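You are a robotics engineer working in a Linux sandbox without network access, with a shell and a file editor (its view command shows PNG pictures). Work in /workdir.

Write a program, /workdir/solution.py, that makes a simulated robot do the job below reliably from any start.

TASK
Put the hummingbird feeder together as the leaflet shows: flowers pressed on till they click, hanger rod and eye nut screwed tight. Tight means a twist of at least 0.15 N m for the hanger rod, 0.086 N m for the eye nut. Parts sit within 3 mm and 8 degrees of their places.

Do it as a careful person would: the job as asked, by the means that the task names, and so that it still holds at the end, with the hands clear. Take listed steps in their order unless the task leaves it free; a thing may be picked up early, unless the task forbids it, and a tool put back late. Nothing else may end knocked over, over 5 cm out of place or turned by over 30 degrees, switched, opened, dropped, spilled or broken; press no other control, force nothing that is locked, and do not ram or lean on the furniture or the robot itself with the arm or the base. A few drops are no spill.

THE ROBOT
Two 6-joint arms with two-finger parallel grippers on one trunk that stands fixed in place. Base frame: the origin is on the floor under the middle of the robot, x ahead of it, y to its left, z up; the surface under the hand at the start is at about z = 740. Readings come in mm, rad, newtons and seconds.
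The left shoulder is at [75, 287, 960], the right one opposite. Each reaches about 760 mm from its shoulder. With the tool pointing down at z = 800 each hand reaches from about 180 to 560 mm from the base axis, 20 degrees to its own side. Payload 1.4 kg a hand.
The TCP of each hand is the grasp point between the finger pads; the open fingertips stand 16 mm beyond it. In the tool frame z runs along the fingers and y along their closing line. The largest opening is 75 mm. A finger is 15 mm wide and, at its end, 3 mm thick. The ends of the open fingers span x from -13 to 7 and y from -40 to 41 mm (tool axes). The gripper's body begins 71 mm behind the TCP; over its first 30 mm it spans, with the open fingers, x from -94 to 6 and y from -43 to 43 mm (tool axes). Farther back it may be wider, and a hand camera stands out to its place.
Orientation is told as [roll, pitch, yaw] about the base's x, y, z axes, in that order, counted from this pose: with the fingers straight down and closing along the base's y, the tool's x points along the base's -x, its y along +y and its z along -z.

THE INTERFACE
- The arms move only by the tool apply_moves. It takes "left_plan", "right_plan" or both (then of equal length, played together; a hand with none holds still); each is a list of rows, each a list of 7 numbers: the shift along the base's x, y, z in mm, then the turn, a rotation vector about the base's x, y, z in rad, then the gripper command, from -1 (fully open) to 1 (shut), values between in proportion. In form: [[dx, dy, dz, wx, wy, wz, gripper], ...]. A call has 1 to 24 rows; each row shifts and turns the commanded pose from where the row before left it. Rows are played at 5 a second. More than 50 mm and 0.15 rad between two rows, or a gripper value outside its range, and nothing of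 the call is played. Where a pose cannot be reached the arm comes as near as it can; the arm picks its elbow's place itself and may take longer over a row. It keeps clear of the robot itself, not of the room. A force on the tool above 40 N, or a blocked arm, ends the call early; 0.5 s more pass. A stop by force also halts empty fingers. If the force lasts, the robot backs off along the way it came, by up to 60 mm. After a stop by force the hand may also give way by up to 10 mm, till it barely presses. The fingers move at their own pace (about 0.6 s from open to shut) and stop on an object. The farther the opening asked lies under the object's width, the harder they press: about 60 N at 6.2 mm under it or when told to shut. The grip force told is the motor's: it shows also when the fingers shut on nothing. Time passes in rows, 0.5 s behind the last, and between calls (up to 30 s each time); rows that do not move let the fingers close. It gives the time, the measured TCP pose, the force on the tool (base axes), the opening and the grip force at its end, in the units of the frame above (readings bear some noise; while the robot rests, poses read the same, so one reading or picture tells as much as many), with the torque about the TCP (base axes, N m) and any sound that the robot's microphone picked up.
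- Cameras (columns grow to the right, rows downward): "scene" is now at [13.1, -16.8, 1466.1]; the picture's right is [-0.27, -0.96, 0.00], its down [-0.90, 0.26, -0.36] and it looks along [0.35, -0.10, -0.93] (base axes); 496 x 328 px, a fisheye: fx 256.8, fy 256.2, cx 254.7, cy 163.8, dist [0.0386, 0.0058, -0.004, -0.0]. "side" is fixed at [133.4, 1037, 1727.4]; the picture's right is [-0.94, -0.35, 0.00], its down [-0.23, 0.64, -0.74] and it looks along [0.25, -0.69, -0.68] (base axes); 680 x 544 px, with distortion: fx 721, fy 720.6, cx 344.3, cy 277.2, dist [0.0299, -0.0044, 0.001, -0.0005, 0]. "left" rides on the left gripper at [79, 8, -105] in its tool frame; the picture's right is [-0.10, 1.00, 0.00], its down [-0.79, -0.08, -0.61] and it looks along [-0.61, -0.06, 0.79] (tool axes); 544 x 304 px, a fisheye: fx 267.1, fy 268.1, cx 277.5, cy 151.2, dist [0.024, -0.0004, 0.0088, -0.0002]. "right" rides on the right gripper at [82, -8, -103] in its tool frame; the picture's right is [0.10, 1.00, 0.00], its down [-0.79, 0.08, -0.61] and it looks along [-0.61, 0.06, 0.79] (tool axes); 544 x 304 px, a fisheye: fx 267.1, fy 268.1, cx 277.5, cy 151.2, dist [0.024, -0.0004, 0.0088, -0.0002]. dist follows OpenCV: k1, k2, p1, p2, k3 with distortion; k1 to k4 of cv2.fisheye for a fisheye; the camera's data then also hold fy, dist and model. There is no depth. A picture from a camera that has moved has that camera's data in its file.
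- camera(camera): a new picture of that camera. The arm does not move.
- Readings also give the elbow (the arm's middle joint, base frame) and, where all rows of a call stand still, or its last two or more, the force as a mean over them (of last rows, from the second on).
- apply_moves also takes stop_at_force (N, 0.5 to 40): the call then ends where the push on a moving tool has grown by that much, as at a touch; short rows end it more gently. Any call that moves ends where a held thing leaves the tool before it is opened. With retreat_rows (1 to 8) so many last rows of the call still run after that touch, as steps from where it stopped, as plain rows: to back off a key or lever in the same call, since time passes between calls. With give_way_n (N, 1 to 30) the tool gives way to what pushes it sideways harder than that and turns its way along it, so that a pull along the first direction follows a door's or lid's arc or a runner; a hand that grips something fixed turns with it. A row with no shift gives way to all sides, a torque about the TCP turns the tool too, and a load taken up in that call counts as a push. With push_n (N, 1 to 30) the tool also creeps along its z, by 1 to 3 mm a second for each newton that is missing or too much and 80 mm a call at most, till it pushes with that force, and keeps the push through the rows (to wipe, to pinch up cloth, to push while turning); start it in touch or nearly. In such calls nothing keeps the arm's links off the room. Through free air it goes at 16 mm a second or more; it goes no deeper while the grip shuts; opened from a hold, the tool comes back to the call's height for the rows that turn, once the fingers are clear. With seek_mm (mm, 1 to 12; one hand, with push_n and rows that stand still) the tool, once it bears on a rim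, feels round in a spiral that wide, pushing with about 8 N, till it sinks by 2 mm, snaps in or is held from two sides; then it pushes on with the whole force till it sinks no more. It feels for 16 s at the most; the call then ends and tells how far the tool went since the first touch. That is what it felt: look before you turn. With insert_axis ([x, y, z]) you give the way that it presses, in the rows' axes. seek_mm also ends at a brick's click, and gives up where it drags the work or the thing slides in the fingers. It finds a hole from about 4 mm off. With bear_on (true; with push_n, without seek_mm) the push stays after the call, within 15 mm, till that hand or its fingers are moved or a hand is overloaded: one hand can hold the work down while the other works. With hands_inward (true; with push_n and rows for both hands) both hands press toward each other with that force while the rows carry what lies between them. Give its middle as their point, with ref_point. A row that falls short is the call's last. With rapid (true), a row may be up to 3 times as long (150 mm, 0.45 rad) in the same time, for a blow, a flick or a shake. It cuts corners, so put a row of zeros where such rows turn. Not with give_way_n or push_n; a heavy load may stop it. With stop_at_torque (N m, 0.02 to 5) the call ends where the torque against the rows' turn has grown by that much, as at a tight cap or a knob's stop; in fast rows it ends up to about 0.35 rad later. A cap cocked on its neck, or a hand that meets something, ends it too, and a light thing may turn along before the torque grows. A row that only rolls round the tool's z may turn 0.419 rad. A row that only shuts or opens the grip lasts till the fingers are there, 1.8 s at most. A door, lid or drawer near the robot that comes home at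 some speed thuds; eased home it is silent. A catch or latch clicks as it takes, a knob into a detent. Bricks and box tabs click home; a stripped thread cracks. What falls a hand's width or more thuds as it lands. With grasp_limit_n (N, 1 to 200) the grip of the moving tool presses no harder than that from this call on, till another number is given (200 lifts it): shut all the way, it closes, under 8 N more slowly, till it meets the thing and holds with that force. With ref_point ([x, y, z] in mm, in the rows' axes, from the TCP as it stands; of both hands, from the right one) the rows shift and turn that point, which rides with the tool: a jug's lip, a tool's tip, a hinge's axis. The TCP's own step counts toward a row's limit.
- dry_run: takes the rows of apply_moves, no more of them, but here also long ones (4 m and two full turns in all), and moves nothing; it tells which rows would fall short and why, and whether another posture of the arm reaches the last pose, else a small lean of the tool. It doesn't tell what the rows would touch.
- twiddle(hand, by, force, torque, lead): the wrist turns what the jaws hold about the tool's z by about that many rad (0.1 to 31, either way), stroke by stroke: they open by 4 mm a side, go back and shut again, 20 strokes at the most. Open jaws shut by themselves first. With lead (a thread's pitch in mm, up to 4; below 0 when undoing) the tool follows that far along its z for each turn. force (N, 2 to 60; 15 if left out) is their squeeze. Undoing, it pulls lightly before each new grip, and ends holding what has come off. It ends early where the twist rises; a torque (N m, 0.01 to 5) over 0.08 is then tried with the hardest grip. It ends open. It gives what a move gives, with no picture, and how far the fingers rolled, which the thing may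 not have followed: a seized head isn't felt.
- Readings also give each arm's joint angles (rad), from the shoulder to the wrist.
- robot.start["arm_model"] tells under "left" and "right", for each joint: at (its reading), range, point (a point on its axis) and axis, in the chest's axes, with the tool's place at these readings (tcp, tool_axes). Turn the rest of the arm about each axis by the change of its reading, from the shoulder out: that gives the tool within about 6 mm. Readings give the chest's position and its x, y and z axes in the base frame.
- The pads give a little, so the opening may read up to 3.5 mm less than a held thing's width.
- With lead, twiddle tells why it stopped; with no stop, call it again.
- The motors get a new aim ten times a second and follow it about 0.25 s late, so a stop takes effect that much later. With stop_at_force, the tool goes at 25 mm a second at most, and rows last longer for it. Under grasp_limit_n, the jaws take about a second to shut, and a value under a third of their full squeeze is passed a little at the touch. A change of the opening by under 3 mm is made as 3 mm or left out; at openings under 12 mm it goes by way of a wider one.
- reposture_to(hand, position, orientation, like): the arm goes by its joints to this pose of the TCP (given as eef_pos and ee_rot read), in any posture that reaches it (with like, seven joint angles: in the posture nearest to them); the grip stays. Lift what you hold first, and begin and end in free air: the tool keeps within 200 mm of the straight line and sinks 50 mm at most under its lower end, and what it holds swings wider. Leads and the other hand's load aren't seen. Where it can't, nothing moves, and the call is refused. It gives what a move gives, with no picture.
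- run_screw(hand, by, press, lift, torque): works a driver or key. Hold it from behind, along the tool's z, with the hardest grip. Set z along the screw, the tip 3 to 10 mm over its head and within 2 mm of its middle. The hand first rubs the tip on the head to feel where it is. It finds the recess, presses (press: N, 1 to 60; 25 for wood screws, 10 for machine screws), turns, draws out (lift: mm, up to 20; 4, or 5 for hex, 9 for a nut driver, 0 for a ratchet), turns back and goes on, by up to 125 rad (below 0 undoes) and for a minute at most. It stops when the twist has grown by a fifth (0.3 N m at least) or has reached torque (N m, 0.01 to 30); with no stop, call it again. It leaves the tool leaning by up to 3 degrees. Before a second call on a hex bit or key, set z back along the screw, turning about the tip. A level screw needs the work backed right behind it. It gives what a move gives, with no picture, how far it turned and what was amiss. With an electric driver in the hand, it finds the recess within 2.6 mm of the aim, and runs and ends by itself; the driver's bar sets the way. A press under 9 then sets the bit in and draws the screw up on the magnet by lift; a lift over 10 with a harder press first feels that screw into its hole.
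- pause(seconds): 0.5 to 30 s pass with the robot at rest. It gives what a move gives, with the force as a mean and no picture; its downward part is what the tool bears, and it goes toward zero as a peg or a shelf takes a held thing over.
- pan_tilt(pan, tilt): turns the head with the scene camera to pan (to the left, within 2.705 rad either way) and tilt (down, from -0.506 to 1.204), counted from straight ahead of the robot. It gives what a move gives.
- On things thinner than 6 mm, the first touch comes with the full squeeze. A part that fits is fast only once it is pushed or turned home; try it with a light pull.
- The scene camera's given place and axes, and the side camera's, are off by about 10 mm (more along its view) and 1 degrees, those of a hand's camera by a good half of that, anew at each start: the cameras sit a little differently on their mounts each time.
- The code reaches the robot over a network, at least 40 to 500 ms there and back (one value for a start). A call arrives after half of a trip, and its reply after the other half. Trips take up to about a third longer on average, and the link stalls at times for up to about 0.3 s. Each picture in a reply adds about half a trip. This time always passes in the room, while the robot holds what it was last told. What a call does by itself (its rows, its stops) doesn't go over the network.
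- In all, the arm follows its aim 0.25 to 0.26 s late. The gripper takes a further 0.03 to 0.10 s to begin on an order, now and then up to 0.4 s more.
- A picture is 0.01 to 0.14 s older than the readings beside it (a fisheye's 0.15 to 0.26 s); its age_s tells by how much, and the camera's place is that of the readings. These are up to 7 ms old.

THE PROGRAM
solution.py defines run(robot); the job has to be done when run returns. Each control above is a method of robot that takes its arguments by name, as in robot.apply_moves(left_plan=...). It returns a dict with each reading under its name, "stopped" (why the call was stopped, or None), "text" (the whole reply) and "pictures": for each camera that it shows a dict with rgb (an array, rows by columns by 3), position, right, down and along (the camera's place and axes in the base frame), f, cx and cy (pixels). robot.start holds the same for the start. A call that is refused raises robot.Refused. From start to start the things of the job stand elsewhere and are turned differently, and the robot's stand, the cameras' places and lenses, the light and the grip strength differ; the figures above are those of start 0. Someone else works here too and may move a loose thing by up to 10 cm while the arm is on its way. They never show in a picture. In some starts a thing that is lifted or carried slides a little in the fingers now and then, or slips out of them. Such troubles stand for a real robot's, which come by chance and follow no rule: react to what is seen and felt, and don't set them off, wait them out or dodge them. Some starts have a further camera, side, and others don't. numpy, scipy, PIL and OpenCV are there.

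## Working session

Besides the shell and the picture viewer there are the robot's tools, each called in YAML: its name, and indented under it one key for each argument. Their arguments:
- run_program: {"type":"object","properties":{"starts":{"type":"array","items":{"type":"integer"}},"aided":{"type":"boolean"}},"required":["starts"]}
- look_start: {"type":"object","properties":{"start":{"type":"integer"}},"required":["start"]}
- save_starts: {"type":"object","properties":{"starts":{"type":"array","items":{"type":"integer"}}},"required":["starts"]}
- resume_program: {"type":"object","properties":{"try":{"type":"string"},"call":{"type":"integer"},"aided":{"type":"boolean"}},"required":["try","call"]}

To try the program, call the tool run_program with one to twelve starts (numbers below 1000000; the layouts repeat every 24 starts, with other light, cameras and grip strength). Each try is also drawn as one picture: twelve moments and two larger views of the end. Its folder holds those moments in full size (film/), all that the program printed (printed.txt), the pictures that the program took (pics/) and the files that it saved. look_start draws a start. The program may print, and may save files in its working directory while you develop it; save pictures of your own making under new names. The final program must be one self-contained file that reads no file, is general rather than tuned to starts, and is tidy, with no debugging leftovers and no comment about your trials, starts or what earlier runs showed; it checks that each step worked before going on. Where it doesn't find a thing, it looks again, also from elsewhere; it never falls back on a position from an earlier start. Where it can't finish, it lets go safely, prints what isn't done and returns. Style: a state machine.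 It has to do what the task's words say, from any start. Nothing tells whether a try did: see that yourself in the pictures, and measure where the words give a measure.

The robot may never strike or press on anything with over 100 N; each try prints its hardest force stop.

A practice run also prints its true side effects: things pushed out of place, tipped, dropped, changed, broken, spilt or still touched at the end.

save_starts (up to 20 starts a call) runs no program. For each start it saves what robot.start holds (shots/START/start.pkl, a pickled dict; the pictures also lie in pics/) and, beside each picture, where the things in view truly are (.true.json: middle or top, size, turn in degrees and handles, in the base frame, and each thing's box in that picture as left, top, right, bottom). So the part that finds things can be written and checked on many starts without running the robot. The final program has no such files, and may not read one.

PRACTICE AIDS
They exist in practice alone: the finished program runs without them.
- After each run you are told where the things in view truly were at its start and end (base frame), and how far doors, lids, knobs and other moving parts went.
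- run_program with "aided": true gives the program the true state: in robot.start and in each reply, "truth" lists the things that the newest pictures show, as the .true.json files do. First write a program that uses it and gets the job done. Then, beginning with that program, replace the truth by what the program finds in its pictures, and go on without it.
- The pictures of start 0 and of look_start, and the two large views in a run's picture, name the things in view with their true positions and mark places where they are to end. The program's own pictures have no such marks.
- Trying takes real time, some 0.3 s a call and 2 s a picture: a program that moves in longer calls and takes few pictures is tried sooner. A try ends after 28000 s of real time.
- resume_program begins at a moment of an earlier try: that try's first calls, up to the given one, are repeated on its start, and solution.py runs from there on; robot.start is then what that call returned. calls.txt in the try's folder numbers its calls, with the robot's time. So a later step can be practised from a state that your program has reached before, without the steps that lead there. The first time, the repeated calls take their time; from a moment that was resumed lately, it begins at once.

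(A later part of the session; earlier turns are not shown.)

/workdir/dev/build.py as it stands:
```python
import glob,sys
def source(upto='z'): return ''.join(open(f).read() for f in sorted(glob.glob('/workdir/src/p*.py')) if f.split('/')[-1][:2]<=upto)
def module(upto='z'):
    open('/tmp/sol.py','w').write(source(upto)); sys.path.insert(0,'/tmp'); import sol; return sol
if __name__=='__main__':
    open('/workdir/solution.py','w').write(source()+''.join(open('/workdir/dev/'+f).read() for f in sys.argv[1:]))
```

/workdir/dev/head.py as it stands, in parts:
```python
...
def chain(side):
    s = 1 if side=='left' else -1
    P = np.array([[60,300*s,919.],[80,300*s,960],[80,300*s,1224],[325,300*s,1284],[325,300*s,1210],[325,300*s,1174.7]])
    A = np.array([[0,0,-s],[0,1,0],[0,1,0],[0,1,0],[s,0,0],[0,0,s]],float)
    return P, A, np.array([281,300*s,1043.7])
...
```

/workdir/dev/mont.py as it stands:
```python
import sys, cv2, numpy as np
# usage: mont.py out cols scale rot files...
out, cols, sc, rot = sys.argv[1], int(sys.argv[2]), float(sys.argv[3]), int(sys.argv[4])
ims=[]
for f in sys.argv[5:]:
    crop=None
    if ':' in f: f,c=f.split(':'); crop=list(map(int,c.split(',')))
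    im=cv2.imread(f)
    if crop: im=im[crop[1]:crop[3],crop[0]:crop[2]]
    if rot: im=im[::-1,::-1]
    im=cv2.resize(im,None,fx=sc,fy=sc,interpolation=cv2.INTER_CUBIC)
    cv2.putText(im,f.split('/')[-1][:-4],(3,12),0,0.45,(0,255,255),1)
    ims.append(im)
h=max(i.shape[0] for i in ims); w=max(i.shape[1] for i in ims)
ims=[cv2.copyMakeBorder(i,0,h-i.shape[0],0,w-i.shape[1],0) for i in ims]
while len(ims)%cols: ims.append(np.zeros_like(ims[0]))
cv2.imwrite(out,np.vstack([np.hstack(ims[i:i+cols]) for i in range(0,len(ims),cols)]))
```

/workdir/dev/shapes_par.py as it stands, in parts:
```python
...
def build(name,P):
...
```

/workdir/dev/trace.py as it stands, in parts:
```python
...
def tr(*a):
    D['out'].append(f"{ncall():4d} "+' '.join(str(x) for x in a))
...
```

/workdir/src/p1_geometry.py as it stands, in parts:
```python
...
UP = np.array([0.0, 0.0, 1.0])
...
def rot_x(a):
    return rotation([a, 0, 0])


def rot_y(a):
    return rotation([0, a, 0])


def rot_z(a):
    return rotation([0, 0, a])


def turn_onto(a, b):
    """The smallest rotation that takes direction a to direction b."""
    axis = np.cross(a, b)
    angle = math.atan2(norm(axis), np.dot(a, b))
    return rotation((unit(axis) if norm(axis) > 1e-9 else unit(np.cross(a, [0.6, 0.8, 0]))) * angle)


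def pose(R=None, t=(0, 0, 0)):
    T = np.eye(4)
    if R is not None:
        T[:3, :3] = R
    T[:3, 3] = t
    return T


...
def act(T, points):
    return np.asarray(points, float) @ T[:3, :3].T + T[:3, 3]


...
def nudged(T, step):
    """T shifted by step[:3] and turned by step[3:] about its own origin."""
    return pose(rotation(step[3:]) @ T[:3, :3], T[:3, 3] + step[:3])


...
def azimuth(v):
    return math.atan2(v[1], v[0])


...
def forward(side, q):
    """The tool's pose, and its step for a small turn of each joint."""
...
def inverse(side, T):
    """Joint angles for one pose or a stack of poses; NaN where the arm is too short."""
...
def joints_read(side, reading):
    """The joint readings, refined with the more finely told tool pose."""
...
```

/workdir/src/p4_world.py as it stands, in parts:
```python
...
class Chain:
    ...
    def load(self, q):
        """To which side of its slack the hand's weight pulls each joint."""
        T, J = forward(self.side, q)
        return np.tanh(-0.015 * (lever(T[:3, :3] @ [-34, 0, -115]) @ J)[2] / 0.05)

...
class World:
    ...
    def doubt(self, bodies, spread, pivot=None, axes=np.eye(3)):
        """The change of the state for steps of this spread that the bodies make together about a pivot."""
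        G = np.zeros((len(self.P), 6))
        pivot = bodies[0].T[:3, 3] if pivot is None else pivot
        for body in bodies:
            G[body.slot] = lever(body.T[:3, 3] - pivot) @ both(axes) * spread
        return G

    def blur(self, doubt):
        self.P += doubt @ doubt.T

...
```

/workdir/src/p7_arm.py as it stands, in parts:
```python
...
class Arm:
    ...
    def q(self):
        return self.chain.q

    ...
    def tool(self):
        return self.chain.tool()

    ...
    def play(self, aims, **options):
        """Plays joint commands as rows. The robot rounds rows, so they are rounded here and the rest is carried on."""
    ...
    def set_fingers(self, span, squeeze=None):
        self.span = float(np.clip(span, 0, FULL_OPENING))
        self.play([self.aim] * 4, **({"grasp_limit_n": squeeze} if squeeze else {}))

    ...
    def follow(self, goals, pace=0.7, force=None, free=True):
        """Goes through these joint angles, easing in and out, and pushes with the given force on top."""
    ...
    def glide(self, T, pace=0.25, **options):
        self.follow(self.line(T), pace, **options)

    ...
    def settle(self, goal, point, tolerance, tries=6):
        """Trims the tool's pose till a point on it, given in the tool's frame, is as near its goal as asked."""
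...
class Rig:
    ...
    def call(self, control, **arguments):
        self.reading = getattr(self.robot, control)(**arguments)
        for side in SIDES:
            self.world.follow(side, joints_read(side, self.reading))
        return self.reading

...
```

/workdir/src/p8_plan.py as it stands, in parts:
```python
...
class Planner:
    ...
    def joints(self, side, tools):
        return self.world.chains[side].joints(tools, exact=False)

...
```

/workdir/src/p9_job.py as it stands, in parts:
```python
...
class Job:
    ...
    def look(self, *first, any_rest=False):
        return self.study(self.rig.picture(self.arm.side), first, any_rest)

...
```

View /workdir/runs/014_start4/film.png

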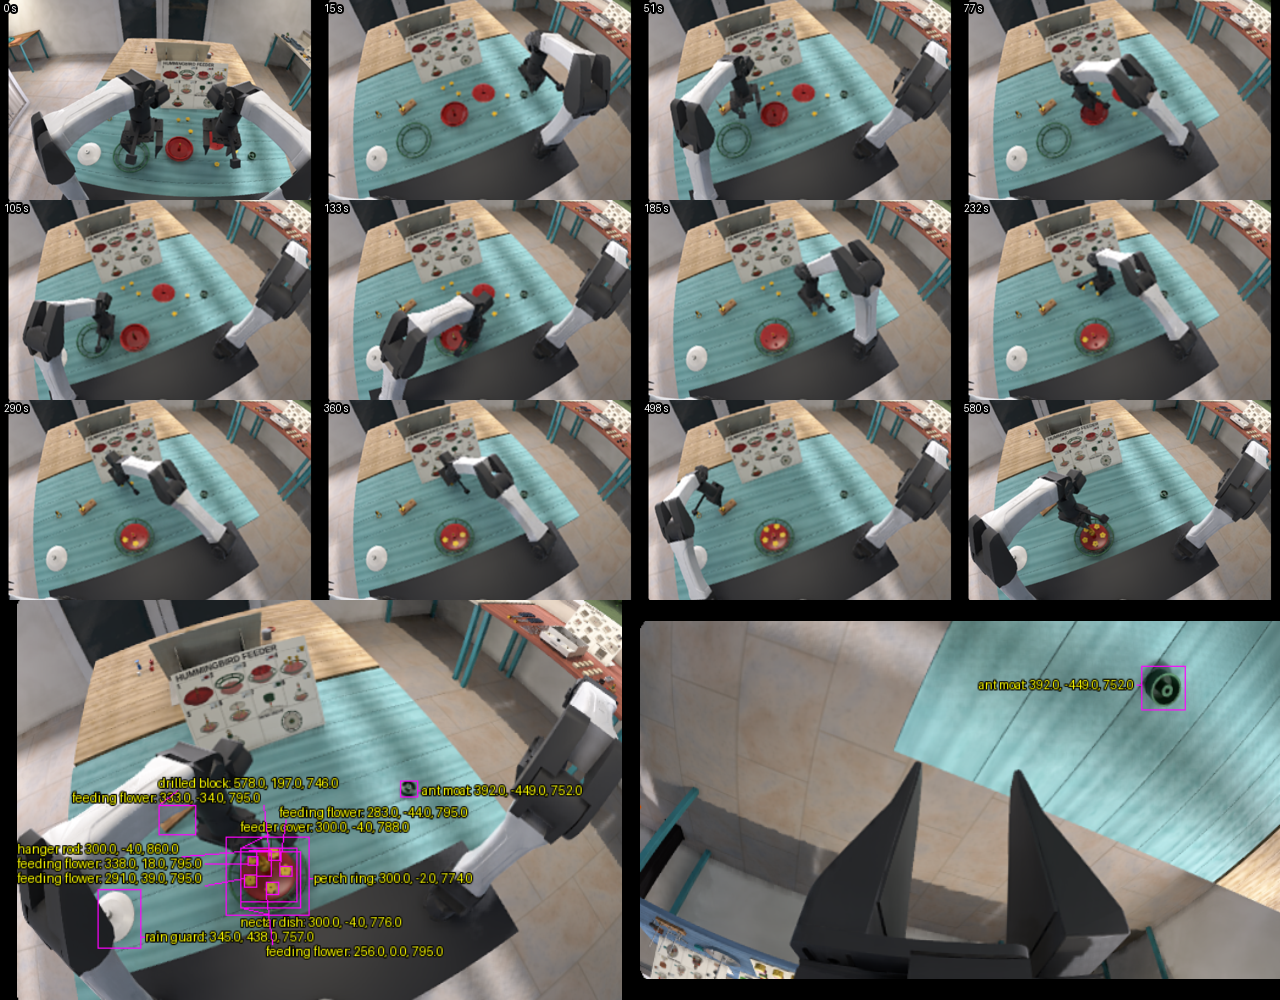

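```bash
cd /workdir
cat > dev/x_screw1.py <<'E'

RESUME=('/workdir/runs/014_start4/ck/365.pkl','xs')
def xs(self):
    arm=self.arm; rod=self.step.body; rig=self.rig
    def st(tag):
        r=rig.reading; T=arm.tool()
        tr(tag,'tcp-rod',T[:3,3]-self.dish.T[:3,3],'z',T[:3,2]*1e3,'q6 %.2f'%arm.q[5],'F',r['left_force'],'M',r['left_moment'],'w',arm.opening,r['left_gripper_force'],'rod',rod.T[:3,3]-self.dish.T[:3,3],rod.T[:3,2]*1e3,'dish',self.dish.T[:3,3],'cover %.2f'%azimuth(self.world.bodies[2].T[:,0]))
    st('start')
    arm.set_fingers(32)
    R=turn_onto(arm.tool()[:3,2],-UP)@arm.tool()[:3,:3]
    g=lambda: pose(R,act(rod.T,[0,0,50.7])+UP*4)
    arm.glide(g()); self.look(rod); arm.settle(g(),np.zeros(3),np.diag([.7,.7,1.5,.015,.015,.1])); st('at collar')
    for k in range(3):
        r=rig.call('twiddle',hand='left',by=15.0,force=20,torque=0.25,lead=1.25)
        tr([l for l in r['text'].split('\n') if not l.startswith(('left_','right_','chest','head'))]); st('twiddled')
        self.look(rod,self.world.bodies[2]); st('looked')
Job.xs=xs
E
ls runs/014_start4 runs/014_start4/ck; python dev/build.py trace.py x_screw1.py; tail -3 runs/014_start4/calls.txt; grep -n -i "trouble" -B8 -A6 runs/014_start0/trace.txt | cut -c1-170
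```

```text
runs/014_start4:
calls.txt
ck
film
film.png
log.pkl
pics
printed.txt
solution.py
trace.txt

runs/014_start4/ck:
106.pkl
118.pkl
136.pkl
147.pkl
162.pkl
185.pkl
197.pkl
213.pkl
234.pkl
248.pkl
263.pkl
274.pkl
294.pkl
31.pkl
319.pkl
331.pkl
365.pkl
52.pkl
67.pkl
79.pkl
92.pkl
363 577.2 s apply_moves
364 579.9 s apply_moves
365 580.0 s camera
27-  47   berth [300.   0.] [ 0.9  1.6 -9.8]
28-  49   look right 0.1s dish:0.91/65/0.2 +2  inhand [ 9.4  0.1 60. ] [-183.    -1.2 -983.1] 
29-  52   settled [-0.1  1.   2.5  9.2 -5.8 -2.8] 
30-  53   glide [-1.  -0.1 -3.2]  [1.9, 2.6, 0.0]
31-  54   fingers 22.0 22.0 0.1 
32-  56   look right 0.1s dish:0.84/77/1.9 +3   
33-  56 PICK ring t=96 left rest None hold [-85.3 -35.3  15.4] lean 0.00 cant 0.00 cost 0.0
34-  60   look left 0.2s ring:0.05/228/0.5X +2 lost ring  
35:  60 TROUBLE Trouble('the perch ring is not to be seen where it should be')
36-  60 RECOVER ring t=108
37-  61   glide [ 0.9 -0.7  4.3]  [0.6, 0.2, -1.5]
38-  61 FIND ring t=112
39-  64   look scene 0.2s  +11   
40-  64 PICK ring t=118 left rest None hold [-35.3 -85.3  15.4] lean 0.00 cant 0.00 cost 0.0
41-  66   look left 0.3s ring:0.86/213/1.7 +6   
```

resume_program:
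  try: "014_start4"
  call: 365

```text
start 4: the program ran to its end; ended at 744 s after 11 calls; force stops 0; side effects: feeder rod is still touched; picture: runs/015_start4/film.png
truly, at the start (base frame, mm): nectar dish middle [426.0, -44.0, 776.0], turned -91.0 degrees; perch ring middle [369.0, 199.0, 750.0], turned -176.0 degrees; feeder cover middle [500.0, -243.0, 752.0], turned -2.0 degrees; rain guard middle [345.0, 438.0, 757.0], turned -6.0 degrees; ant moat middle [392.0, -449.0, 752.0], turned -11.0 degrees; feeding flower middle [541.0, -107.0, 749.0], turned -51.0 degrees; feeding flower middle [345.0, -237.0, 749.0], turned 157.0 degrees; feeding flower middle [619.0, -37.0, 749.0], turned 176.0 degrees; feeding flower middle [629.0, -92.0, 749.0], turned -1.0 degrees; feeding flower middle [421.0, -354.0, 749.0], turned -5.0 degrees; hanger rod middle [568.0, 225.0, 797.0], turned -65.0 degrees; eye nut middle [603.0, 393.0, 748.0], turned -64.0 degrees; drilled block middle [580.0, 198.0, 746.0], turned -65.0 degrees
truly, at the end (base frame, mm): nectar dish middle [309.0, 10.0, 776.0], turned -86.0 degrees; perch ring middle [308.0, 12.0, 774.0], turned 141.0 degrees; feeder cover middle [308.0, 10.0, 788.0], turned 35.0 degrees; rain guard middle [345.0, 438.0, 757.0], turned -6.0 degrees; ant moat middle [392.0, -449.0, 752.0], turned -11.0 degrees; feeding flower middle [266.0, 25.0, 795.0], turned 97.0 degrees; feeding flower middle [309.0, 54.0, 795.0], turned 145.0 degrees; feeding flower middle [281.0, -24.0, 795.0], turned 124.0 degrees; feeding flower middle [333.0, -26.0, 795.0], turned 16.0 degrees; feeding flower middle [350.0, 23.0, 795.0], turned 113.0 degrees; hanger rod middle [309.0, 10.0, 859.0], turned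 173.0 degrees; eye nut middle [603.0, 393.0, 748.0], turned -64.0 degrees; drilled block middle [578.0, 197.0, 746.0], turned -64.0 degrees
real 251s cpu 3s
```

```bash
cd /workdir; cat runs/015_start4/trace.txt | cut -c1-900; tail -12 runs/015_start4/calls.txt; rm -f /tmp/m.png; python dev/mont.py /tmp/m.png 2 1.2 1 $(ls runs/015_start4/pics/*left.png | tail -4)
```

```text
 365 start tcp-rod [ -1.8   0.4 181.4] z [ -19.2  -19.  -999.6] q6 1.61 F [-0.2, -0.3, -2.5] M [-0.03, -0.04, 0.01] w 20.1 0.1 rod [ 0.1 -0.3 69.3] [-16.9 -15.3 999.7] dish [299.   -0.  739.9] cover 1.81
 366   fingers 32.0 32.1 0.1 
 368   look left 0.2s rod:0.67/223/0.7 +9   
 370   settled [  0.7  -0.4   1.1   0.3 -13.    5.6] 
 370 at collar tcp-rod [ -1.3  -0.4 122.5] z [ -13.    -0.2 -999.9] q6 1.62 F [-2.3, 2.7, 0.2] M [-0.02, -0.01, -0.02] w 32.1 0.0 rod [ 0.2 -0.2 68.9] [-15.4 -13.9 999.8] dish [298.9  -0.  739.9] cover 1.81
 371    !! [] the arm has no room for the strokes
 371 ['t: 617.6', 'fingers rolled: 3.91', 'strokes: 5', 'stopped: the arm has no room for the strokes']
 371 twiddled tcp-rod [  5.9   2.6 110.3] z [ -32.7   33.6 -998.9] q6 -1.69 F [2.5, -3.8, 0.1] M [-0.04, -0.01, 0.01] w 18.1 18.0 rod [ 0.2 -0.2 68.9] [-15.4 -13.9 999.8] dish [298.9  -0.  739.9] cover 1.81
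 372   look left 0.4s rod:0.71/162/4.0 cove:0.78/41/2.6 +4   
 372 looked tcp-rod [ -0.3 -13.2 109.6] z [ -34.    33.9 -998.8] q6 -1.69 F [2.5, -3.8, 0.1] M [-0.04, -0.01, 0.01] w 18.1 18.0 rod [ 0.4  0.2 66.9] [  -4.2   -2.2 1000. ] dish [303.3  15.7 739.9] cover 1.81
 373 ['t: 692.6', 'fingers rolled: 0.052', 'strokes: 3']
 373 twiddled tcp-rod [  5.5 -14.6  99.2] z [ -54.2  114.8 -991.9] q6 -1.70 F [-2.0, 2.7, 0.8] M [0.06, -0.02, 0.08] w 75.0 0.0 rod [ 0.4  0.2 66.9] [  -4.2   -2.2 1000. ] dish [303.3  15.7 739.9] cover 1.81
 374   look left 0.6s rod:0.74/218/4.9 cove:0.79/31/1.2 +5   
 374 looked tcp-rod [ 17.1 -16.6  99.9] z [ -54.7  115.5 -991.8] q6 -1.70 F [-2.0, 2.7, 0.8] M [0.06, -0.02, 0.08] w 75.0 0.0 rod [ 0.4 -0.  67.1] [  -3.5   -0.4 1000. ] dish [291.9  18.3 739.9] cover 1.81
 375    !! [] the grip shut on nothing
 375 ['t: 743.6', 'fingers rolled: 0.0', 'strokes: 0', 'stopped: the grip shut on nothing']
 375 twiddled tcp-rod [ 15.6 -13.  107.9] z [ -48.3   88.  -994.9] q6 -0.41 F [0.8, -0.3, -0.1] M [-0.04, -0.03, 0.0] w 16.6 16.7 rod [ 0.4 -0.  67.1] [  -3.5   -0.4 1000. ] dish [291.9  18.3 739.9] cover 1.81
 376   look left 0.7s rod:0.04/129/1.3 cove:0.74/37/1.1 +4   
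 376 looked tcp-rod [ 12.2 -15.2 107.6] z [ -47.1   90.2 -994.8] q6 -0.41 F [0.8, -0.3, -0.1] M [-0.04, -0.03, 0.0] w 16.6 16.7 rod [ 0.4 -0.1 67.1] [  -3.4    0.1 1000. ] dish [295.4  20.8 739.9] cover 1.81
365 580.0 s camera
366 581.6 s apply_moves
367 584.1 s apply_moves
368 584.2 s camera
369 585.6 s apply_moves
370 586.8 s apply_moves
371 617.6 s twiddle
372 617.6 s camera
373 692.6 s twiddle
374 692.6 s camera
375 743.6 s twiddle
376 743.6 s camera
```

View /tmp/m.png

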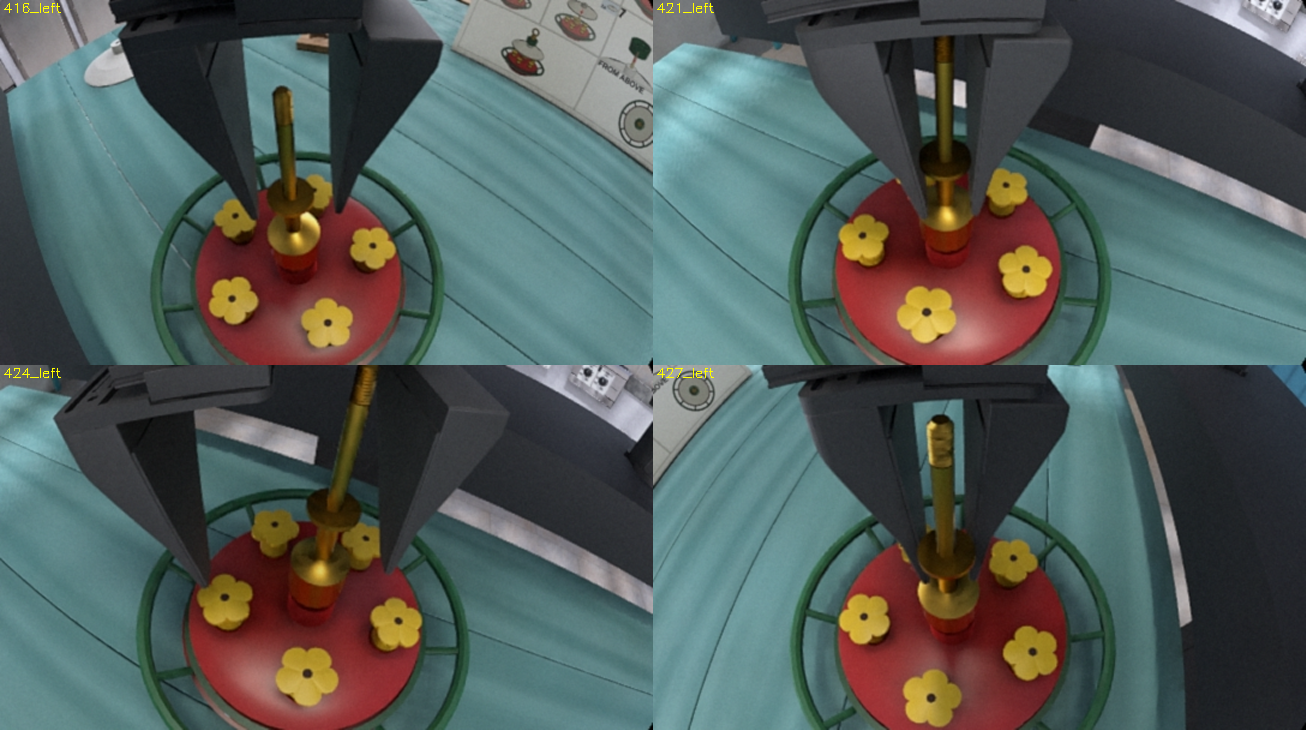

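```bash
cd /workdir
cat > dev/x_screw1.py <<'E'

RESUME=('/workdir/runs/014_start4/ck/365.pkl','xs')
def xs(self):
    arm=self.arm; rod=self.step.body; rig=self.rig; cover=self.world.bodies[2]
    def st(tag):
        r=rig.reading; T=arm.tool(); lag=(arm.aim-arm.q)*1e3
        tr(tag,'tcp',T[:3,3]-self.dish.T[:3,3],'z',T[:2,2]*1e3,'q6 %.2f'%arm.q[5],'F',r['left_force'],'M',r['left_moment'],'lag',lag.round(),'w',arm.opening)
    def arc(to,force,pace=0.8):
        T=arm.tool(); a=arm.q[5]-to
        R0=turn_onto(T[:3,2],-UP)@T[:3,:3]
        goals=[arm.chain.joints(pose(rot_z(-a*k)@R0,[*rod.T[:2,3],zz[0]])) for k in np.linspace(0,1,int(abs(a)/0.1)+2)[1:]]
        arm.follow(goals,pace,force=None if not force else -force*UP,free=not force)
    arm.set_fingers(32)
    zz=[rod.T[2,3]+48]
    R=turn_onto(arm.tool()[:3,2],-UP)@arm.tool()[:3,:3]
    arm.glide(pose(R,[*rod.T[:2,3],zz[0]]))
    for to in (1.8,0.9,0,-0.9,-1.8): arc(to,0); st('free')
    for k in range(14):
        zz[0]=rod.T[2,3]+48
        arc(1.8,0); self.look(rod,cover)
        T=arm.tool(); arm.settle(pose(turn_onto(T[:3,2],-UP)@T[:3,:3],[*rod.T[:2,3],zz[0]]),np.zeros(3),np.diag([1.,1.,2,.02,.02,.1]),tries=2)
        tr('rod',rod.T[:3,3]-self.dish.T[:3,3],rod.T[:2,2]*1e3,'dish',self.dish.T[:3,3],'cover %.2f'%azimuth(cover.T[:,0]))
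        arm.set_fingers(0,40); zz[0]=arm.tool()[2,3]
        for to in (0.9,0,-0.9,-1.8): arc(to,10); st('s%d'%k); zz[0]-=0.18
        arm.play([arm.q]*2); arm.set_fingers(32)
        self.world.blur(self.world.doubt([rod],[0,0,1,0,0,0]))
Job.xs=xs
E
python dev/build.py trace.py x_screw1.py
```

```text
(no output)
```

resume_program:
  try: "014_start4"
  call: 365

```text
start 4: the program ran to its end; ended at 985 s after 160 calls; force stops 0; side effects: none; picture: runs/016_start4/film.png
truly, at the start (base frame, mm): nectar dish middle [426.0, -44.0, 776.0], turned -91.0 degrees; perch ring middle [369.0, 199.0, 750.0], turned -176.0 degrees; feeder cover middle [500.0, -243.0, 752.0], turned -2.0 degrees; rain guard middle [345.0, 438.0, 757.0], turned -6.0 degrees; ant moat middle [392.0, -449.0, 752.0], turned -11.0 degrees; feeding flower middle [541.0, -107.0, 749.0], turned -51.0 degrees; feeding flower middle [345.0, -237.0, 749.0], turned 157.0 degrees; feeding flower middle [619.0, -37.0, 749.0], turned 176.0 degrees; feeding flower middle [629.0, -92.0, 749.0], turned -1.0 degrees; feeding flower middle [421.0, -354.0, 749.0], turned -5.0 degrees; hanger rod middle [568.0, 225.0, 797.0], turned -65.0 degrees; eye nut middle [603.0, 393.0, 748.0], turned -64.0 degrees; drilled block middle [580.0, 198.0, 746.0], turned -65.0 degrees
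truly, at the end (base frame, mm): nectar dish middle [296.0, 11.0, 776.0], turned 8.0 degrees; perch ring middle [294.0, 11.0, 774.0], turned -125.0 degrees; feeder cover middle [296.0, 10.0, 788.0], turned 128.0 degrees; rain guard middle [345.0, 438.0, 757.0], turned -6.0 degrees; ant moat middle [392.0, -449.0, 752.0], turned -11.0 degrees; feeding flower middle [283.0, -32.0, 795.0], turned -169.0 degrees; feeding flower middle [252.0, 9.0, 795.0], turned -121.0 degrees; feeding flower middle [332.0, -15.0, 795.0], turned -142.0 degrees; feeding flower middle [330.0, 37.0, 795.0], turned 110.0 degrees; feeding flower middle [281.0, 51.0, 795.0], turned -154.0 degrees; hanger rod middle [296.0, 11.0, 852.0], turned 108.0 degrees; eye nut middle [603.0, 393.0, 748.0], turned -64.0 degrees; drilled block middle [578.0, 197.0, 746.0], turned -64.0 degrees
real 696s cpu 9s
```

```bash
cd /workdir; grep -v "fingers\|settled" runs/016_start4/trace.txt | cut -c1-175
```

```text
 368 free tcp [  0.3  -1.1 119. ] z [ 1.7 -4.6] q6 1.81 F [1.9, -2.2, -0.4] M [0.0, 0.03, -0.07] lag [  6. -23.   8.  -5.   8.  12.] w 32.1
 369 free tcp [  0.5  -1.6 119.3] z [ 2.9 -5.1] q6 0.91 F [-1.6, 1.9, -0.2] M [-0.04, 0.0, 0.03] lag [  6.  16. -14.  12.   8.  -8.] w 32.1
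 370 free tcp [  0.1  -0.7 119.2] z [-0.4 -3.7] q6 0.08 F [-0.7, 2.8, 0.4] M [-0.04, -0.01, 0.04] lag [  7.  20. -14.  11.   9.  -9.] w 32.1
 371 free tcp [ -1.1  -0.1 116.6] z [-4.6  7.4] q6 -0.80 F [3.1, -3.9, 0.1] M [0.0, 0.03, 0.03] lag [  4. -27.  13. -12.   8. -10.] w 32.1
 372 free tcp [ -0.    0.  117.5] z [ 2.3 -1.1] q6 -1.77 F [2.1, -3.1, -0.4] M [0.08, 0.02, 0.01] lag [  2. -22.   7.  -6.   7.  -8.] w 32.1
 375   look left 0.4s rod:0.71/236/1.0 cove:0.92/40/0.8 +9   
 376 rod [ 0.1 -0.2 68.8] [-14.9 -12.7] dish [298.9   0.  739.9] cover 1.81
 378 s0 tcp [ -0.3   0.7 115.8] z [-10.    9.4] q6 0.94 F [0.3, 0.5, 9.7] M [0.16, 0.15, 0.04] lag [  6.  58.  19.  -9.  28. -25.] w 18.5
 379 s0 tcp [ -0.7  -1.1 115.5] z [-8.4  7. ] q6 0.09 F [-2.2, 3.6, 9.8] M [-0.02, -0.02, 0.08] lag [  6.  58.  21. -25.   3. -16.] w 18.5
 380 s0 tcp [ -2.3  -0.4 115.6] z [-5.4  1.4] q6 -0.79 F [2.3, -2.8, 8.8] M [-0.04, -0.07, 0.03] lag [  4.  26.  33. -15. -30. -20.] w 18.5
 381 s0 tcp [ -3.2   0.6 114.8] z [-5.7  1.2] q6 -1.76 F [2.0, -4.3, 8.4] M [0.02, 0.18, 0.04] lag [ -0.  27.  31.  26. -41. -15.] w 18.5
 386   look left 0.3s rod:0.76/237/0.9 cove:0.95/39/0.9 +9   
 387 rod [ 0.1 -0.2 68. ] [-14.6 -11.8] dish [299.    0.  739.9] cover 1.81
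 389 s1 tcp [ -0.9   0.8 114.6] z [-11.8   5.1] q6 0.93 F [-2.4, 3.0, 9.9] M [0.17, 0.08, 0.05] lag [  4.  58.  18.  -7.  26. -27.] w 18.5
 390 s1 tcp [ -1.1  -0.2 114.8] z [-10.6   2.9] q6 0.09 F [-1.3, 1.5, 9.3] M [0.1, 0.01, 0.05] lag [  7.  60.  17. -22.   5. -19.] w 18.5
 391 s1 tcp [ -1.8   0.6 114.7] z [-7.6 -1.2] q6 -0.79 F [1.3, -4.5, 8.2] M [0.02, -0.06, 0.05] lag [  6.  26.  34. -17. -28. -20.] w 18.5
 392 s1 tcp [ -2.5   0.8 113.9] z [-6.4 -4.3] q6 -1.76 F [2.8, -2.2, 9.2] M [-0.1, 0.14, 0.01] lag [  2.  26.  33.  27. -38. -17.] w 18.5
 397   look left 0.4s rod:0.73/238/1.1 cove:0.93/37/0.7 +9   
 397 rod [ 0.1 -0.2 67.4] [-14.2 -11.6] dish [299.1   0.3 739.9] cover 1.81
 399 s2 tcp [ -0.8   0.1 113.9] z [-11.1   1.4] q6 0.93 F [-1.9, 1.8, 8.4] M [0.16, 0.09, 0.04] lag [  3.  57.  16.  -3.  22. -30.] w 18.5
 400 s2 tcp [ -1.1  -1.4 113.9] z [-8.6  2.7] q6 0.09 F [-0.6, 1.1, 9.4] M [0.04, 0.05, 0.04] lag [  4.  58.  19. -23.   4. -20.] w 18.5
 401 s2 tcp [ -1.4  -0.2 113.8] z [-7.3 -1. ] q6 -0.80 F [1.2, -2.1, 8.1] M [-0.05, -0.05, 0.06] lag [  5.  24.  35. -16. -28. -17.] w 18.5
 402 s2 tcp [ -2.2  -0.  113. ] z [-3.7 -5.9] q6 -1.76 F [1.6, -3.4, 8.4] M [-0.08, 0.17, 0.08] lag [  0.  27.  30.  31. -40. -16.] w 18.5
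 407   look left 0.4s rod:0.71/238/0.6 cove:0.95/40/0.9 +9   
 407 rod [ 0.2 -0.2 66.7] [-14. -11.] dish [299.6   0.5 739.9] cover 1.81
 409 s3 tcp [ -1.5  -0.  113.9] z [-17.8   2.2] q6 0.93 F [-2.4, 0.9, 9.6] M [0.15, 0.1, 0.08] lag [  3.  55.  19. -13.  32. -27.] w 18.6
 410 s3 tcp [ -1.7  -1.2 113.9] z [-10.6   3.7] q6 0.09 F [-2.0, 3.0, 9.9] M [0.03, 0.07, 0.07] lag [  3.  57.  22. -30.   5. -22.] w 18.6
 411 s3 tcp [ -2.1  -0.  113.9] z [-6.7 -2.9] q6 -0.80 F [2.1, -3.1, 10.0] M [0.04, 0.12, 0.06] lag [  4.  27.  32. -17. -27. -18.] w 18.6
 412 s3 tcp [ -2.2   0.2 113.2] z [-3.9 -6.9] q6 -1.76 F [1.1, -3.2, 9.6] M [0.0, 0.15, 0.08] lag [  0.  28.  31.  28. -39. -18.] w 18.6
 417   look left 0.5s rod:0.71/235/1.0 cove:0.95/41/0.9 +10   
 417 rod [ 0.2 -0.2 65.7] [-14.4 -11. ] dish [300.1   0.4 739.9] cover 1.81
 419 s4 tcp [ -1.8   0.1 111.4] z [-15.6   0.3] q6 0.93 F [-0.4, 0.8, 9.4] M [0.15, 0.1, 0.03] lag [  4.  57.  17.  -9.  28. -30.] w 18.4
 420 s4 tcp [ -2.2  -0.8 111.5] z [-9.6  5.6] q6 0.09 F [-0.4, 0.7, 8.9] M [0.09, 0.06, 0.07] lag [  2.  56.  21. -30.   3. -23.] w 18.4
 421 s4 tcp [ -2.6   0.2 111.5] z [-5.4 -3.5] q6 -0.80 F [1.8, -3.7, 9.1] M [0.06, 0.12, 0.04] lag [  3.  28.  28. -13. -27. -19.] w 18.4
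 422 s4 tcp [ -2.2   0.5 110.8] z [-5.6 -5.9] q6 -1.76 F [2.2, -2.0, 6.9] M [-0.12, 0.07, 0.06] lag [  1.  24.  33.  26. -36. -20.] w 18.4
 427   look left 0.6s rod:0.68/241/1.1 cove:0.96/41/1.0 +9   
 427 rod [ 0.2 -0.2 65. ] [-14.2 -11. ] dish [300.7   0.4 739.9] cover 1.81
 429 s5 tcp [ -1.1   0.1 112.4] z [-15.4   0.9] q6 0.93 F [-0.1, 1.2, 10.2] M [0.19, 0.15, 0.04] lag [  4.  54.  21. -12.  29. -31.] w 18.6
 430 s5 tcp [ -2.   -1.7 112.2] z [-10.    3.5] q6 0.10 F [-0.7, 2.6, 9.2] M [0.05, 0.14, 0.07] lag [  3.  55.  23. -30.   6. -28.] w 18.6
 431 s5 tcp [ -3.1  -1.1 112.3] z [-5.8 -3.4] q6 -0.79 F [0.8, -5.0, 9.7] M [-0.01, 0.06, 0.07] lag [  0.  25.  34. -17. -26. -25.] w 18.6
 432 s5 tcp [ -2.9   0.1 111.6] z [-7.6 -3. ] q6 -1.76 F [1.4, -1.7, 8.3] M [-0.14, 0.07, 0.11] lag [ -1.  22.  38.  20. -35. -24.] w 18.6
 437   look left 0.5s rod:0.70/239/1.0 cove:0.94/41/1.2 +9   
 437 rod [ 0.2 -0.3 64.4] [-14.4 -10.7] dish [301.5   0.3 739.9] cover 1.81
 439 s6 tcp [ -1.3   0.  110.2] z [-17.5   0.4] q6 0.94 F [0.1, -0.7, 10.7] M [0.21, 0.15, 0.07] lag [  5.  53.  24. -14.  33. -32.] w 18.4
 440 s6 tcp [ -1.9  -1.7 110.4] z [-8.9 -0.3] q6 0.10 F [-2.3, 1.8, 9.1] M [0.05, 0.03, 0.06] lag [  3.  58.  21. -27.   8. -26.] w 18.4
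 441 s6 tcp [ -3.   -1.1 110.1] z [-8.3 -4.8] q6 -0.79 F [0.4, -2.5, 9.3] M [-0.02, -0.02, 0.07] lag [  2.  24.  36. -18. -22. -30.] w 18.4
 442 s6 tcp [ -3.5   0.3 109.5] z [-7.8 -7. ] q6 -1.76 F [1.0, -0.7, 7.6] M [-0.16, 0.06, 0.08] lag [ -1.  27.  31.  25. -33. -22.] w 18.4
 447   look left 0.4s rod:0.67/238/1.4 cove:0.94/38/0.8 +9   
 448 rod [ 0.2 -0.3 63.6] [-14.4 -10.6] dish [301.9   0.2 739.9] cover 1.81
 450 s7 tcp [ -1.6   0.2 109.7] z [-15.2   2.4] q6 0.93 F [-0.6, 1.3, 8.9] M [0.17, 0.17, 0.06] lag [  4.  52.  29. -18.  35. -32.] w 18.4
 451 s7 tcp [ -1.9  -1.5 109.7] z [-7.9 -1.5] q6 0.09 F [-2.4, 1.9, 9.4] M [0.02, 0.08, 0.07] lag [  3.  59.  22. -27.   7. -27.] w 18.4
 452 s7 tcp [ -3.3  -1.  109.6] z [-8.2 -4.9] q6 -0.79 F [0.5, -2.7, 9.1] M [-0.05, -0.05, 0.06] lag [  2.  23.  37. -20. -23. -34.] w 18.4
 453 s7 tcp [ -4.1  -0.3 108.9] z [ -4.9 -11.5] q6 -1.75 F [0.8, -2.5, 8.4] M [-0.14, 0.06, 0.06] lag [ -3.  28.  29.  30. -34. -33.] w 18.4
 458   look left 0.3s rod:0.72/242/1.4 cove:0.94/40/1.0 +9   
 460 rod [ 0.2 -0.3 62.8] [-14.5 -10.4] dish [302.7   0.2 739.9] cover 1.81
 462 s8 tcp [ -1.5   0.2 109.4] z [-15.6   4.3] q6 0.94 F [-1.7, 0.8, 9.8] M [0.23, 0.1, 0.07] lag [  3.  51.  31. -21.  36. -37.] w 18.5
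 463 s8 tcp [ -2.2  -1.6 109.4] z [-8.9 -2.1] q6 0.10 F [-1.9, 1.6, 10.3] M [0.1, 0.06, 0.05] lag [  3.  58.  23. -28.   8. -31.] w 18.5
 464 s8 tcp [ -3.8  -1.1 109.4] z [ -5.5 -11.3] q6 -0.79 F [1.1, -3.9, 10.6] M [0.07, 0.17, 0.08] lag [  0.  29.  28. -11. -22. -27.] w 18.5
 465 s8 tcp [ -4.2  -0.  108.7] z [ -5.6 -13.1] q6 -1.75 F [1.2, -3.1, 8.0] M [-0.02, 0.16, 0.06] lag [ -3.  29.  29.  30. -33. -29.] w 18.4
 470   look left 0.3s rod:0.67/246/1.7 cove:0.95/40/0.9 +9   
 471 rod [ 0.2 -0.3 62. ] [-14.4 -10.3] dish [303.   -0.5 739.9] cover 1.81
 473 s9 tcp [ -2.    0.7 109.3] z [-15.9   8. ] q6 0.93 F [-2.5, 1.0, 8.6] M [0.2, 0.11, 0.1] lag [  3.  49.  30. -22.  35. -35.] w 18.6
 474 s9 tcp [ -2.7  -0.9 109.4] z [-8.7  7.7] q6 0.10 F [-2.4, 1.3, 9.4] M [0.13, 0.09, 0.04] lag [  1.  54.  26. -36.   3. -33.] w 18.6
 475 s9 tcp [ -3.6  -0.2 109.4] z [-5.  0.] q6 -0.79 F [1.8, -4.0, 8.2] M [0.01, -0.05, 0.09] lag [ -0.  25.  33. -22. -28. -32.] w 18.6
 476 s9 tcp [ -3.7   0.6 108.7] z [-2.8 -7.3] q6 -1.75 F [1.5, -1.8, 8.1] M [-0.14, 0.09, 0.05] lag [ -3.  28.  28.  27. -36. -33.] w 18.5
 481   look left 0.4s rod:0.67/238/1.5 cove:0.90/42/0.9 +9   
 482 rod [ 0.2 -0.3 61.4] [-14.5 -10.2] dish [303.2  -1.  739.9] cover 1.81
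 484 s10 tcp [ -1.7   1.4 109.1] z [-11.    5.6] q6 0.93 F [-2.4, 2.1, 11.0] M [0.07, 0.03, 0.07] lag [  3.  52.  27. -20.  40. -32.] w 18.6
 485 s10 tcp [ -2.8  -0.5 109.1] z [-8.1  4.9] q6 0.10 F [-0.8, 2.4, 10.1] M [0.1, 0.13, 0.07] lag [  2.  56.  24. -35.   5. -33.] w 18.6
 486 s10 tcp [ -2.9   0.4 109.1] z [-3.6 -0.3] q6 -0.78 F [1.0, -3.2, 8.2] M [0.06, 0.14, 0.24] lag [  3.  22.  39. -27. -29. -49.] w 18.6
 487 s10 tcp [ -4.4   7.2 108.4] z [-5.1 14.9] q6 -1.73 F [1.8, -2.7, 9.9] M [0.07, 0.12, 0.22] lag [  0.  27.  30.   3. -46. -50.] w 18.6
 492   look left 0.8s rod:0.45/208/4.8 cove:0.65/42/4.0 +5   
 494 rod [ 0.3 -0.3 62.6] [-14.6 -10.4] dish [291.7   1.5 739.9] cover 1.81
 496 s11 tcp [ -1.2   2.2 107.5] z [-15.1  16.3] q6 0.94 F [-1.4, 1.6, 9.8] M [0.09, 0.05, 0.19] lag [  9.  49.  30. -32.  34. -46.] w 18.0
 497 s11 tcp [ -1.9   1.8 107.9] z [-3.1 15.6] q6 0.11 F [-1.1, 1.6, 10.5] M [-0.02, 0.01, 0.23] lag [  5.  58.  19. -38.  -4. -49.] w 18.0
 498 s11 tcp [ -3.1   3.3 107.8] z [-9.7 12.9] q6 -0.78 F [1.4, -2.0, 8.6] M [0.03, 0.08, 0.2] lag [  6.  19.  38. -39. -40. -44.] w 18.1
 499 s11 tcp [ -4.1   5.9 107. ] z [-9.9  8.4] q6 -1.74 F [1.1, -1.5, 8.4] M [-0.08, 0.09, 0.24] lag [  3.  27.  28.   8. -45. -46.] w 18.3
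 504   look left 0.7s rod:0.35/230/1.6 cove:0.70/34/0.7 +4   
 506 rod [ 0.3 -0.3 61.4] [-14.5 -10.2] dish [286.9  -7.4 739.9] cover 1.81
 508 s12 tcp [ -0.6   0.7 109. ] z [-9.6  8.5] q6 0.95 F [-1.8, 1.6, 9.1] M [0.08, 0.07, 0.23] lag [  7.  53.  25. -25.  36. -48.] w 18.6
 509 s12 tcp [ -3.1   0.6 108.9] z [-11.1  11.7] q6 0.12 F [-2.0, 3.7, 9.7] M [-0.05, 0.13, 0.21] lag [  4.  54.  22. -46.   7. -51.] w 18.6
 510 s12 tcp [ -4.    6.1 109.1] z [-5.3 23.8] q6 -0.77 F [0.6, -1.8, 7.9] M [-0.09, -0.01, 0.22] lag [  4.  22.  31. -43. -36. -54.] w 18.6
 511 s12 tcp [ -4.2   8.  108.6] z [-5.5 17.1] q6 -1.73 F [1.2, -1.7, 9.5] M [-0.05, 0.05, 0.2] lag [  1.  28.  26.   3. -57. -51.] w 18.6
 516   look left 0.6s rod:0.63/223/4.1 cove:0.89/39/1.0 +5   
 518 rod [ 0.2 -0.3 60.5] [-14.3 -10. ] dish [292.9  -2.4 739.9] cover 1.81
 520 s13 tcp [ -2.    1.5 108.3] z [-12.5  10. ] q6 0.95 F [-2.5, 2.1, 9.5] M [0.06, 0.07, 0.2] lag [  5.  53.  25. -22.  38. -49.] w 18.5
 521 s13 tcp [ -6.1   3.  108.1] z [-22.3  18.4] q6 0.11 F [-2.2, 2.7, 9.6] M [0.06, 0.07, 0.22] lag [  6.  57.  16. -50.  12. -54.] w 18.4
 522 s13 tcp [ -7.4   9.  108.1] z [-18.8  31. ] q6 -0.77 F [1.6, -3.4, 8.8] M [0.14, 0.09, 0.24] lag [  6.  25.  25. -53. -32. -57.] w 18.4
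 523 s13 tcp [ -6.7  13.3 107.8] z [-12.1  35.3] q6 -1.73 F [1.2, -2.3, 9.9] M [0.09, 0.08, 0.27] lag [  3.  32.  20. -12. -49. -52.] w 18.3
```

```bash
cd /workdir
cat > /tmp/drift.py <<'E'
import sys,pickle; sys.path.insert(0,'/workdir/dev'); import build; S=build.module('p7'); import numpy as np
np.set_printoptions(precision=1,suppress=True,linewidth=200)
L=pickle.load(open('/workdir/runs/014_start4/log.pkl','rb'))+pickle.load(open('/workdir/runs/016_start4/log.pkl','rb'))[1:]
for side in ('left','right'):
    C=None; E=[]
    for i,(n,k,r) in enumerate(L):
        if n=='reposture_to' and k['hand']==side:
            a,b,c=k['orientation']; C=S.pose(S.rot_z(c)@S.rot_y(b)@S.rot_x(a)@S.DOWN,k['position'])
        elif n=='apply_moves' and side+'_plan' in k:
            for row in k[side+'_plan']: C=S.nudged(C,np.array(row[:6]))
            q=S.joints_read(side,r); lag=S.inverse(side,C)-q; J=S.forward(side,q)[1]
            W=np.r_[r[side+'_force'],np.array(r[side+'_moment'])*1e3]
            E.append(np.r_[i,lag*1e3,-J.T@W/S.STIFFNESS*1e3])
    E=np.array(E)
    for a in range(0,len(E),16):
        e=E[a:a+16]; d=e[:,1:7]-e[:,7:]; print(side,int(e[0,0]),np.median(d,0),d.std(0))
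    print([np.polyfit(E[:50,1+j],E[:50,7+j],1).round(2) for j in range(6)])
print([l for l in L[400][2]['text'].split('\n')])
E
python /tmp/drift.py
```

```text
left 20 [ 2.2  2.  -0.4 -2.1  0.2 -2.1] [ 4.1 21.1  7.5 72.2 12.4  7.6]
left 68 [ 2.4 10.1  0.8 -9.4  1.7  2.3] [ 3.7 24.6  8.8 91.5 14.5 11.7]
left 306 [ 0.7  2.   2.2  7.1 -3.1 -2. ] [ 2.8 17.7  8.7 59.8 12.4  6.5]
left 328 [  0.2  -8.   -6.1 -29.6   4.6   5.4] [ 3.4 18.1 10.6 54.7 10.8  9.1]
left 350 [  0.1  -3.8  -1.4 -10.1  -1.4  -0.2] [ 3.8 17.5  8.3 54.8 11.5  9. ]
left 371 [  0.7  -3.9  -4.3 -21.4   3.2  -7.2] [ 3.3 20.1  6.6 82.9 12.1 18.6]
left 389 [  3.6  -6.6  -1.8 -24.   -1.7 -12.5] [ 4.8 19.7  6.8 82.8 10.1 16.2]
left 406 [  1.2 -10.7   1.1 -23.6  -1.1 -10.2] [ 4.8 19.9  7.7 83.9  9.1 20. ]
left 424 [  0.2  -9.4  -0.5 -54.6   0.2 -17.6] [ 4.9 20.8  8.4 83.1 11.3 17.7]
left 442 [ -0.1  -7.    5.4 -12.4   0.6 -12.3] [ 3.8 17.4  8.7 68.   8.7 15.6]
left 460 [ -0.1 -10.5   3.  -25.2  -1.8 -22.1] [ 4.4 14.6 11.1 68.8  6.3 16.2]
left 477 [ -1.1 -11.4   2.9 -38.    5.7 -15.5] [ 3.8 17.7 10.  77.1 11.1 16.3]
left 495 [  1.9  -6.4   4.7 -26.4  -0.1 -28.5] [ 3.3 14.9  8.  55.5  9.6 13.5]
left 512 [  1.2  -5.9   1.6 -35.5   3.1 -16.4] [ 5.3 14.7 11.  66.9  8.4 15. ]
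[array([ 0.4, -0.3]), array([0.1, 2.3]), array([0.8, 0.4]), array([-0.9, -8.8]), array([ 0.2, -0.4]), array([0.4, 1.5])]
right 7 [  2.2  -3.1   0.2 -28.7   0.6  -5.2] [ 5.5 22.9  6.9 82.4 12.7  6.1]
right 46 [ 1.4 -0.2  3.3 -5.3  1.6 -1.3] [ 3.9 22.7  9.5 82.6 12.5  6.7]
right 96 [  1.   -1.2  -2.7 -15.3  -3.6  -2.7] [ 2.3 16.1  6.4 39.  11.4  5. ]
right 119 [ 2.7 -0.3  1.5  4.7 -7.2  1.8] [ 3.7 21.8  7.4 80.1 11.6 14.6]
right 140 [ 1.3 -5.1  2.9 -9.6 -7.5 -3.9] [ 3.2 17.9 10.  52.7 11.1  6.3]
right 163 [ 0.4  8.3 -2.6 28.8 -2.3  1.4] [ 4.3 19.7  9.8 99.8 12.4  5.9]
right 184 [-2.   4.8 -1.1  3.4 -0.8  0.1] [ 3.4 21.   8.8 66.  10.1  7.9]
right 207 [-1.2  6.4 -3.8 51.9 -2.1  5.2] [ 3.7 22.4  9.  86.7 10.2  9.1]
right 230 [ -1.3   2.5  -7.2  -9.3 -10.7   3.5] [ 6.  17.3  8.7 66.4  8.9  5.8]
right 252 [ -1.9 -13.2  -4.3  -2.6  -2.1   2.6] [ 2.8 22.7  8.9 76.3 11.4  5. ]
right 275 [-1.5  6.1 -3.3 31.2 -3.2  4.9] [ 3.4 17.6  7.1 65.9  9.6  9.7]
right 295 [ -2.  -23.5  -5.2 -58.   -2.7   8.6] [ 1.6  4.6  2.5 25.  11.3  8.8]
[array([0.2, 0.3]), array([0.1, 0.5]), array([0.8, 0.5]), array([-0.7,  0.2]), array([-0.1, -3.5]), array([0.5, 2.7])]
['t: 670.5', 'left_eef_pos: [296.9, -23.8, 857.5]', 'left_ee_rot: [0.056, -0.072, -0.864]', 'left_force: [-0.6, 1.1, 9.4]', 'left_moment: [0.04, 0.05, 0.04]', 'left_gripper_width: 18.5', 'left_gripper_force: 35.2', 'left_joint angles: [0.955, 0.675, 0.0, 1.398, 1.0, 1.632, 0.091]', 'left_elbow: [166.9, 149.0, 1166.3]', 'right_eef_pos: [160.4, -527.7, 1002.9]', 'right_ee_rot: [-0.002, -0.007, -1.15]', 'right_force: [2.3, -0.9, 1.4]', 'right_moment: [-0.03, -0.02, 0.03]', 'right_gripper_width: 39.8', 'right_gripper_force: 0.0', 'right_joint angles: [-1.154, 0.075, 0.0, 1.656, 1.403, 1.573, -0.003]', 'right_elbow: [76.0, -336.0, 1222.9]', "left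 joints allow a turn about the tool's z of: [2.094, -1.92]", 'chest position: [-0.0, -0.0, 960.1]', 'chest axes: [[1.0, 0.0, 0.0001], [0.0, 1.0, 0.0], [-0.0001, 0.0, 1.0]]', 'head pan, tilt: [-0.398, 1.0]']
```

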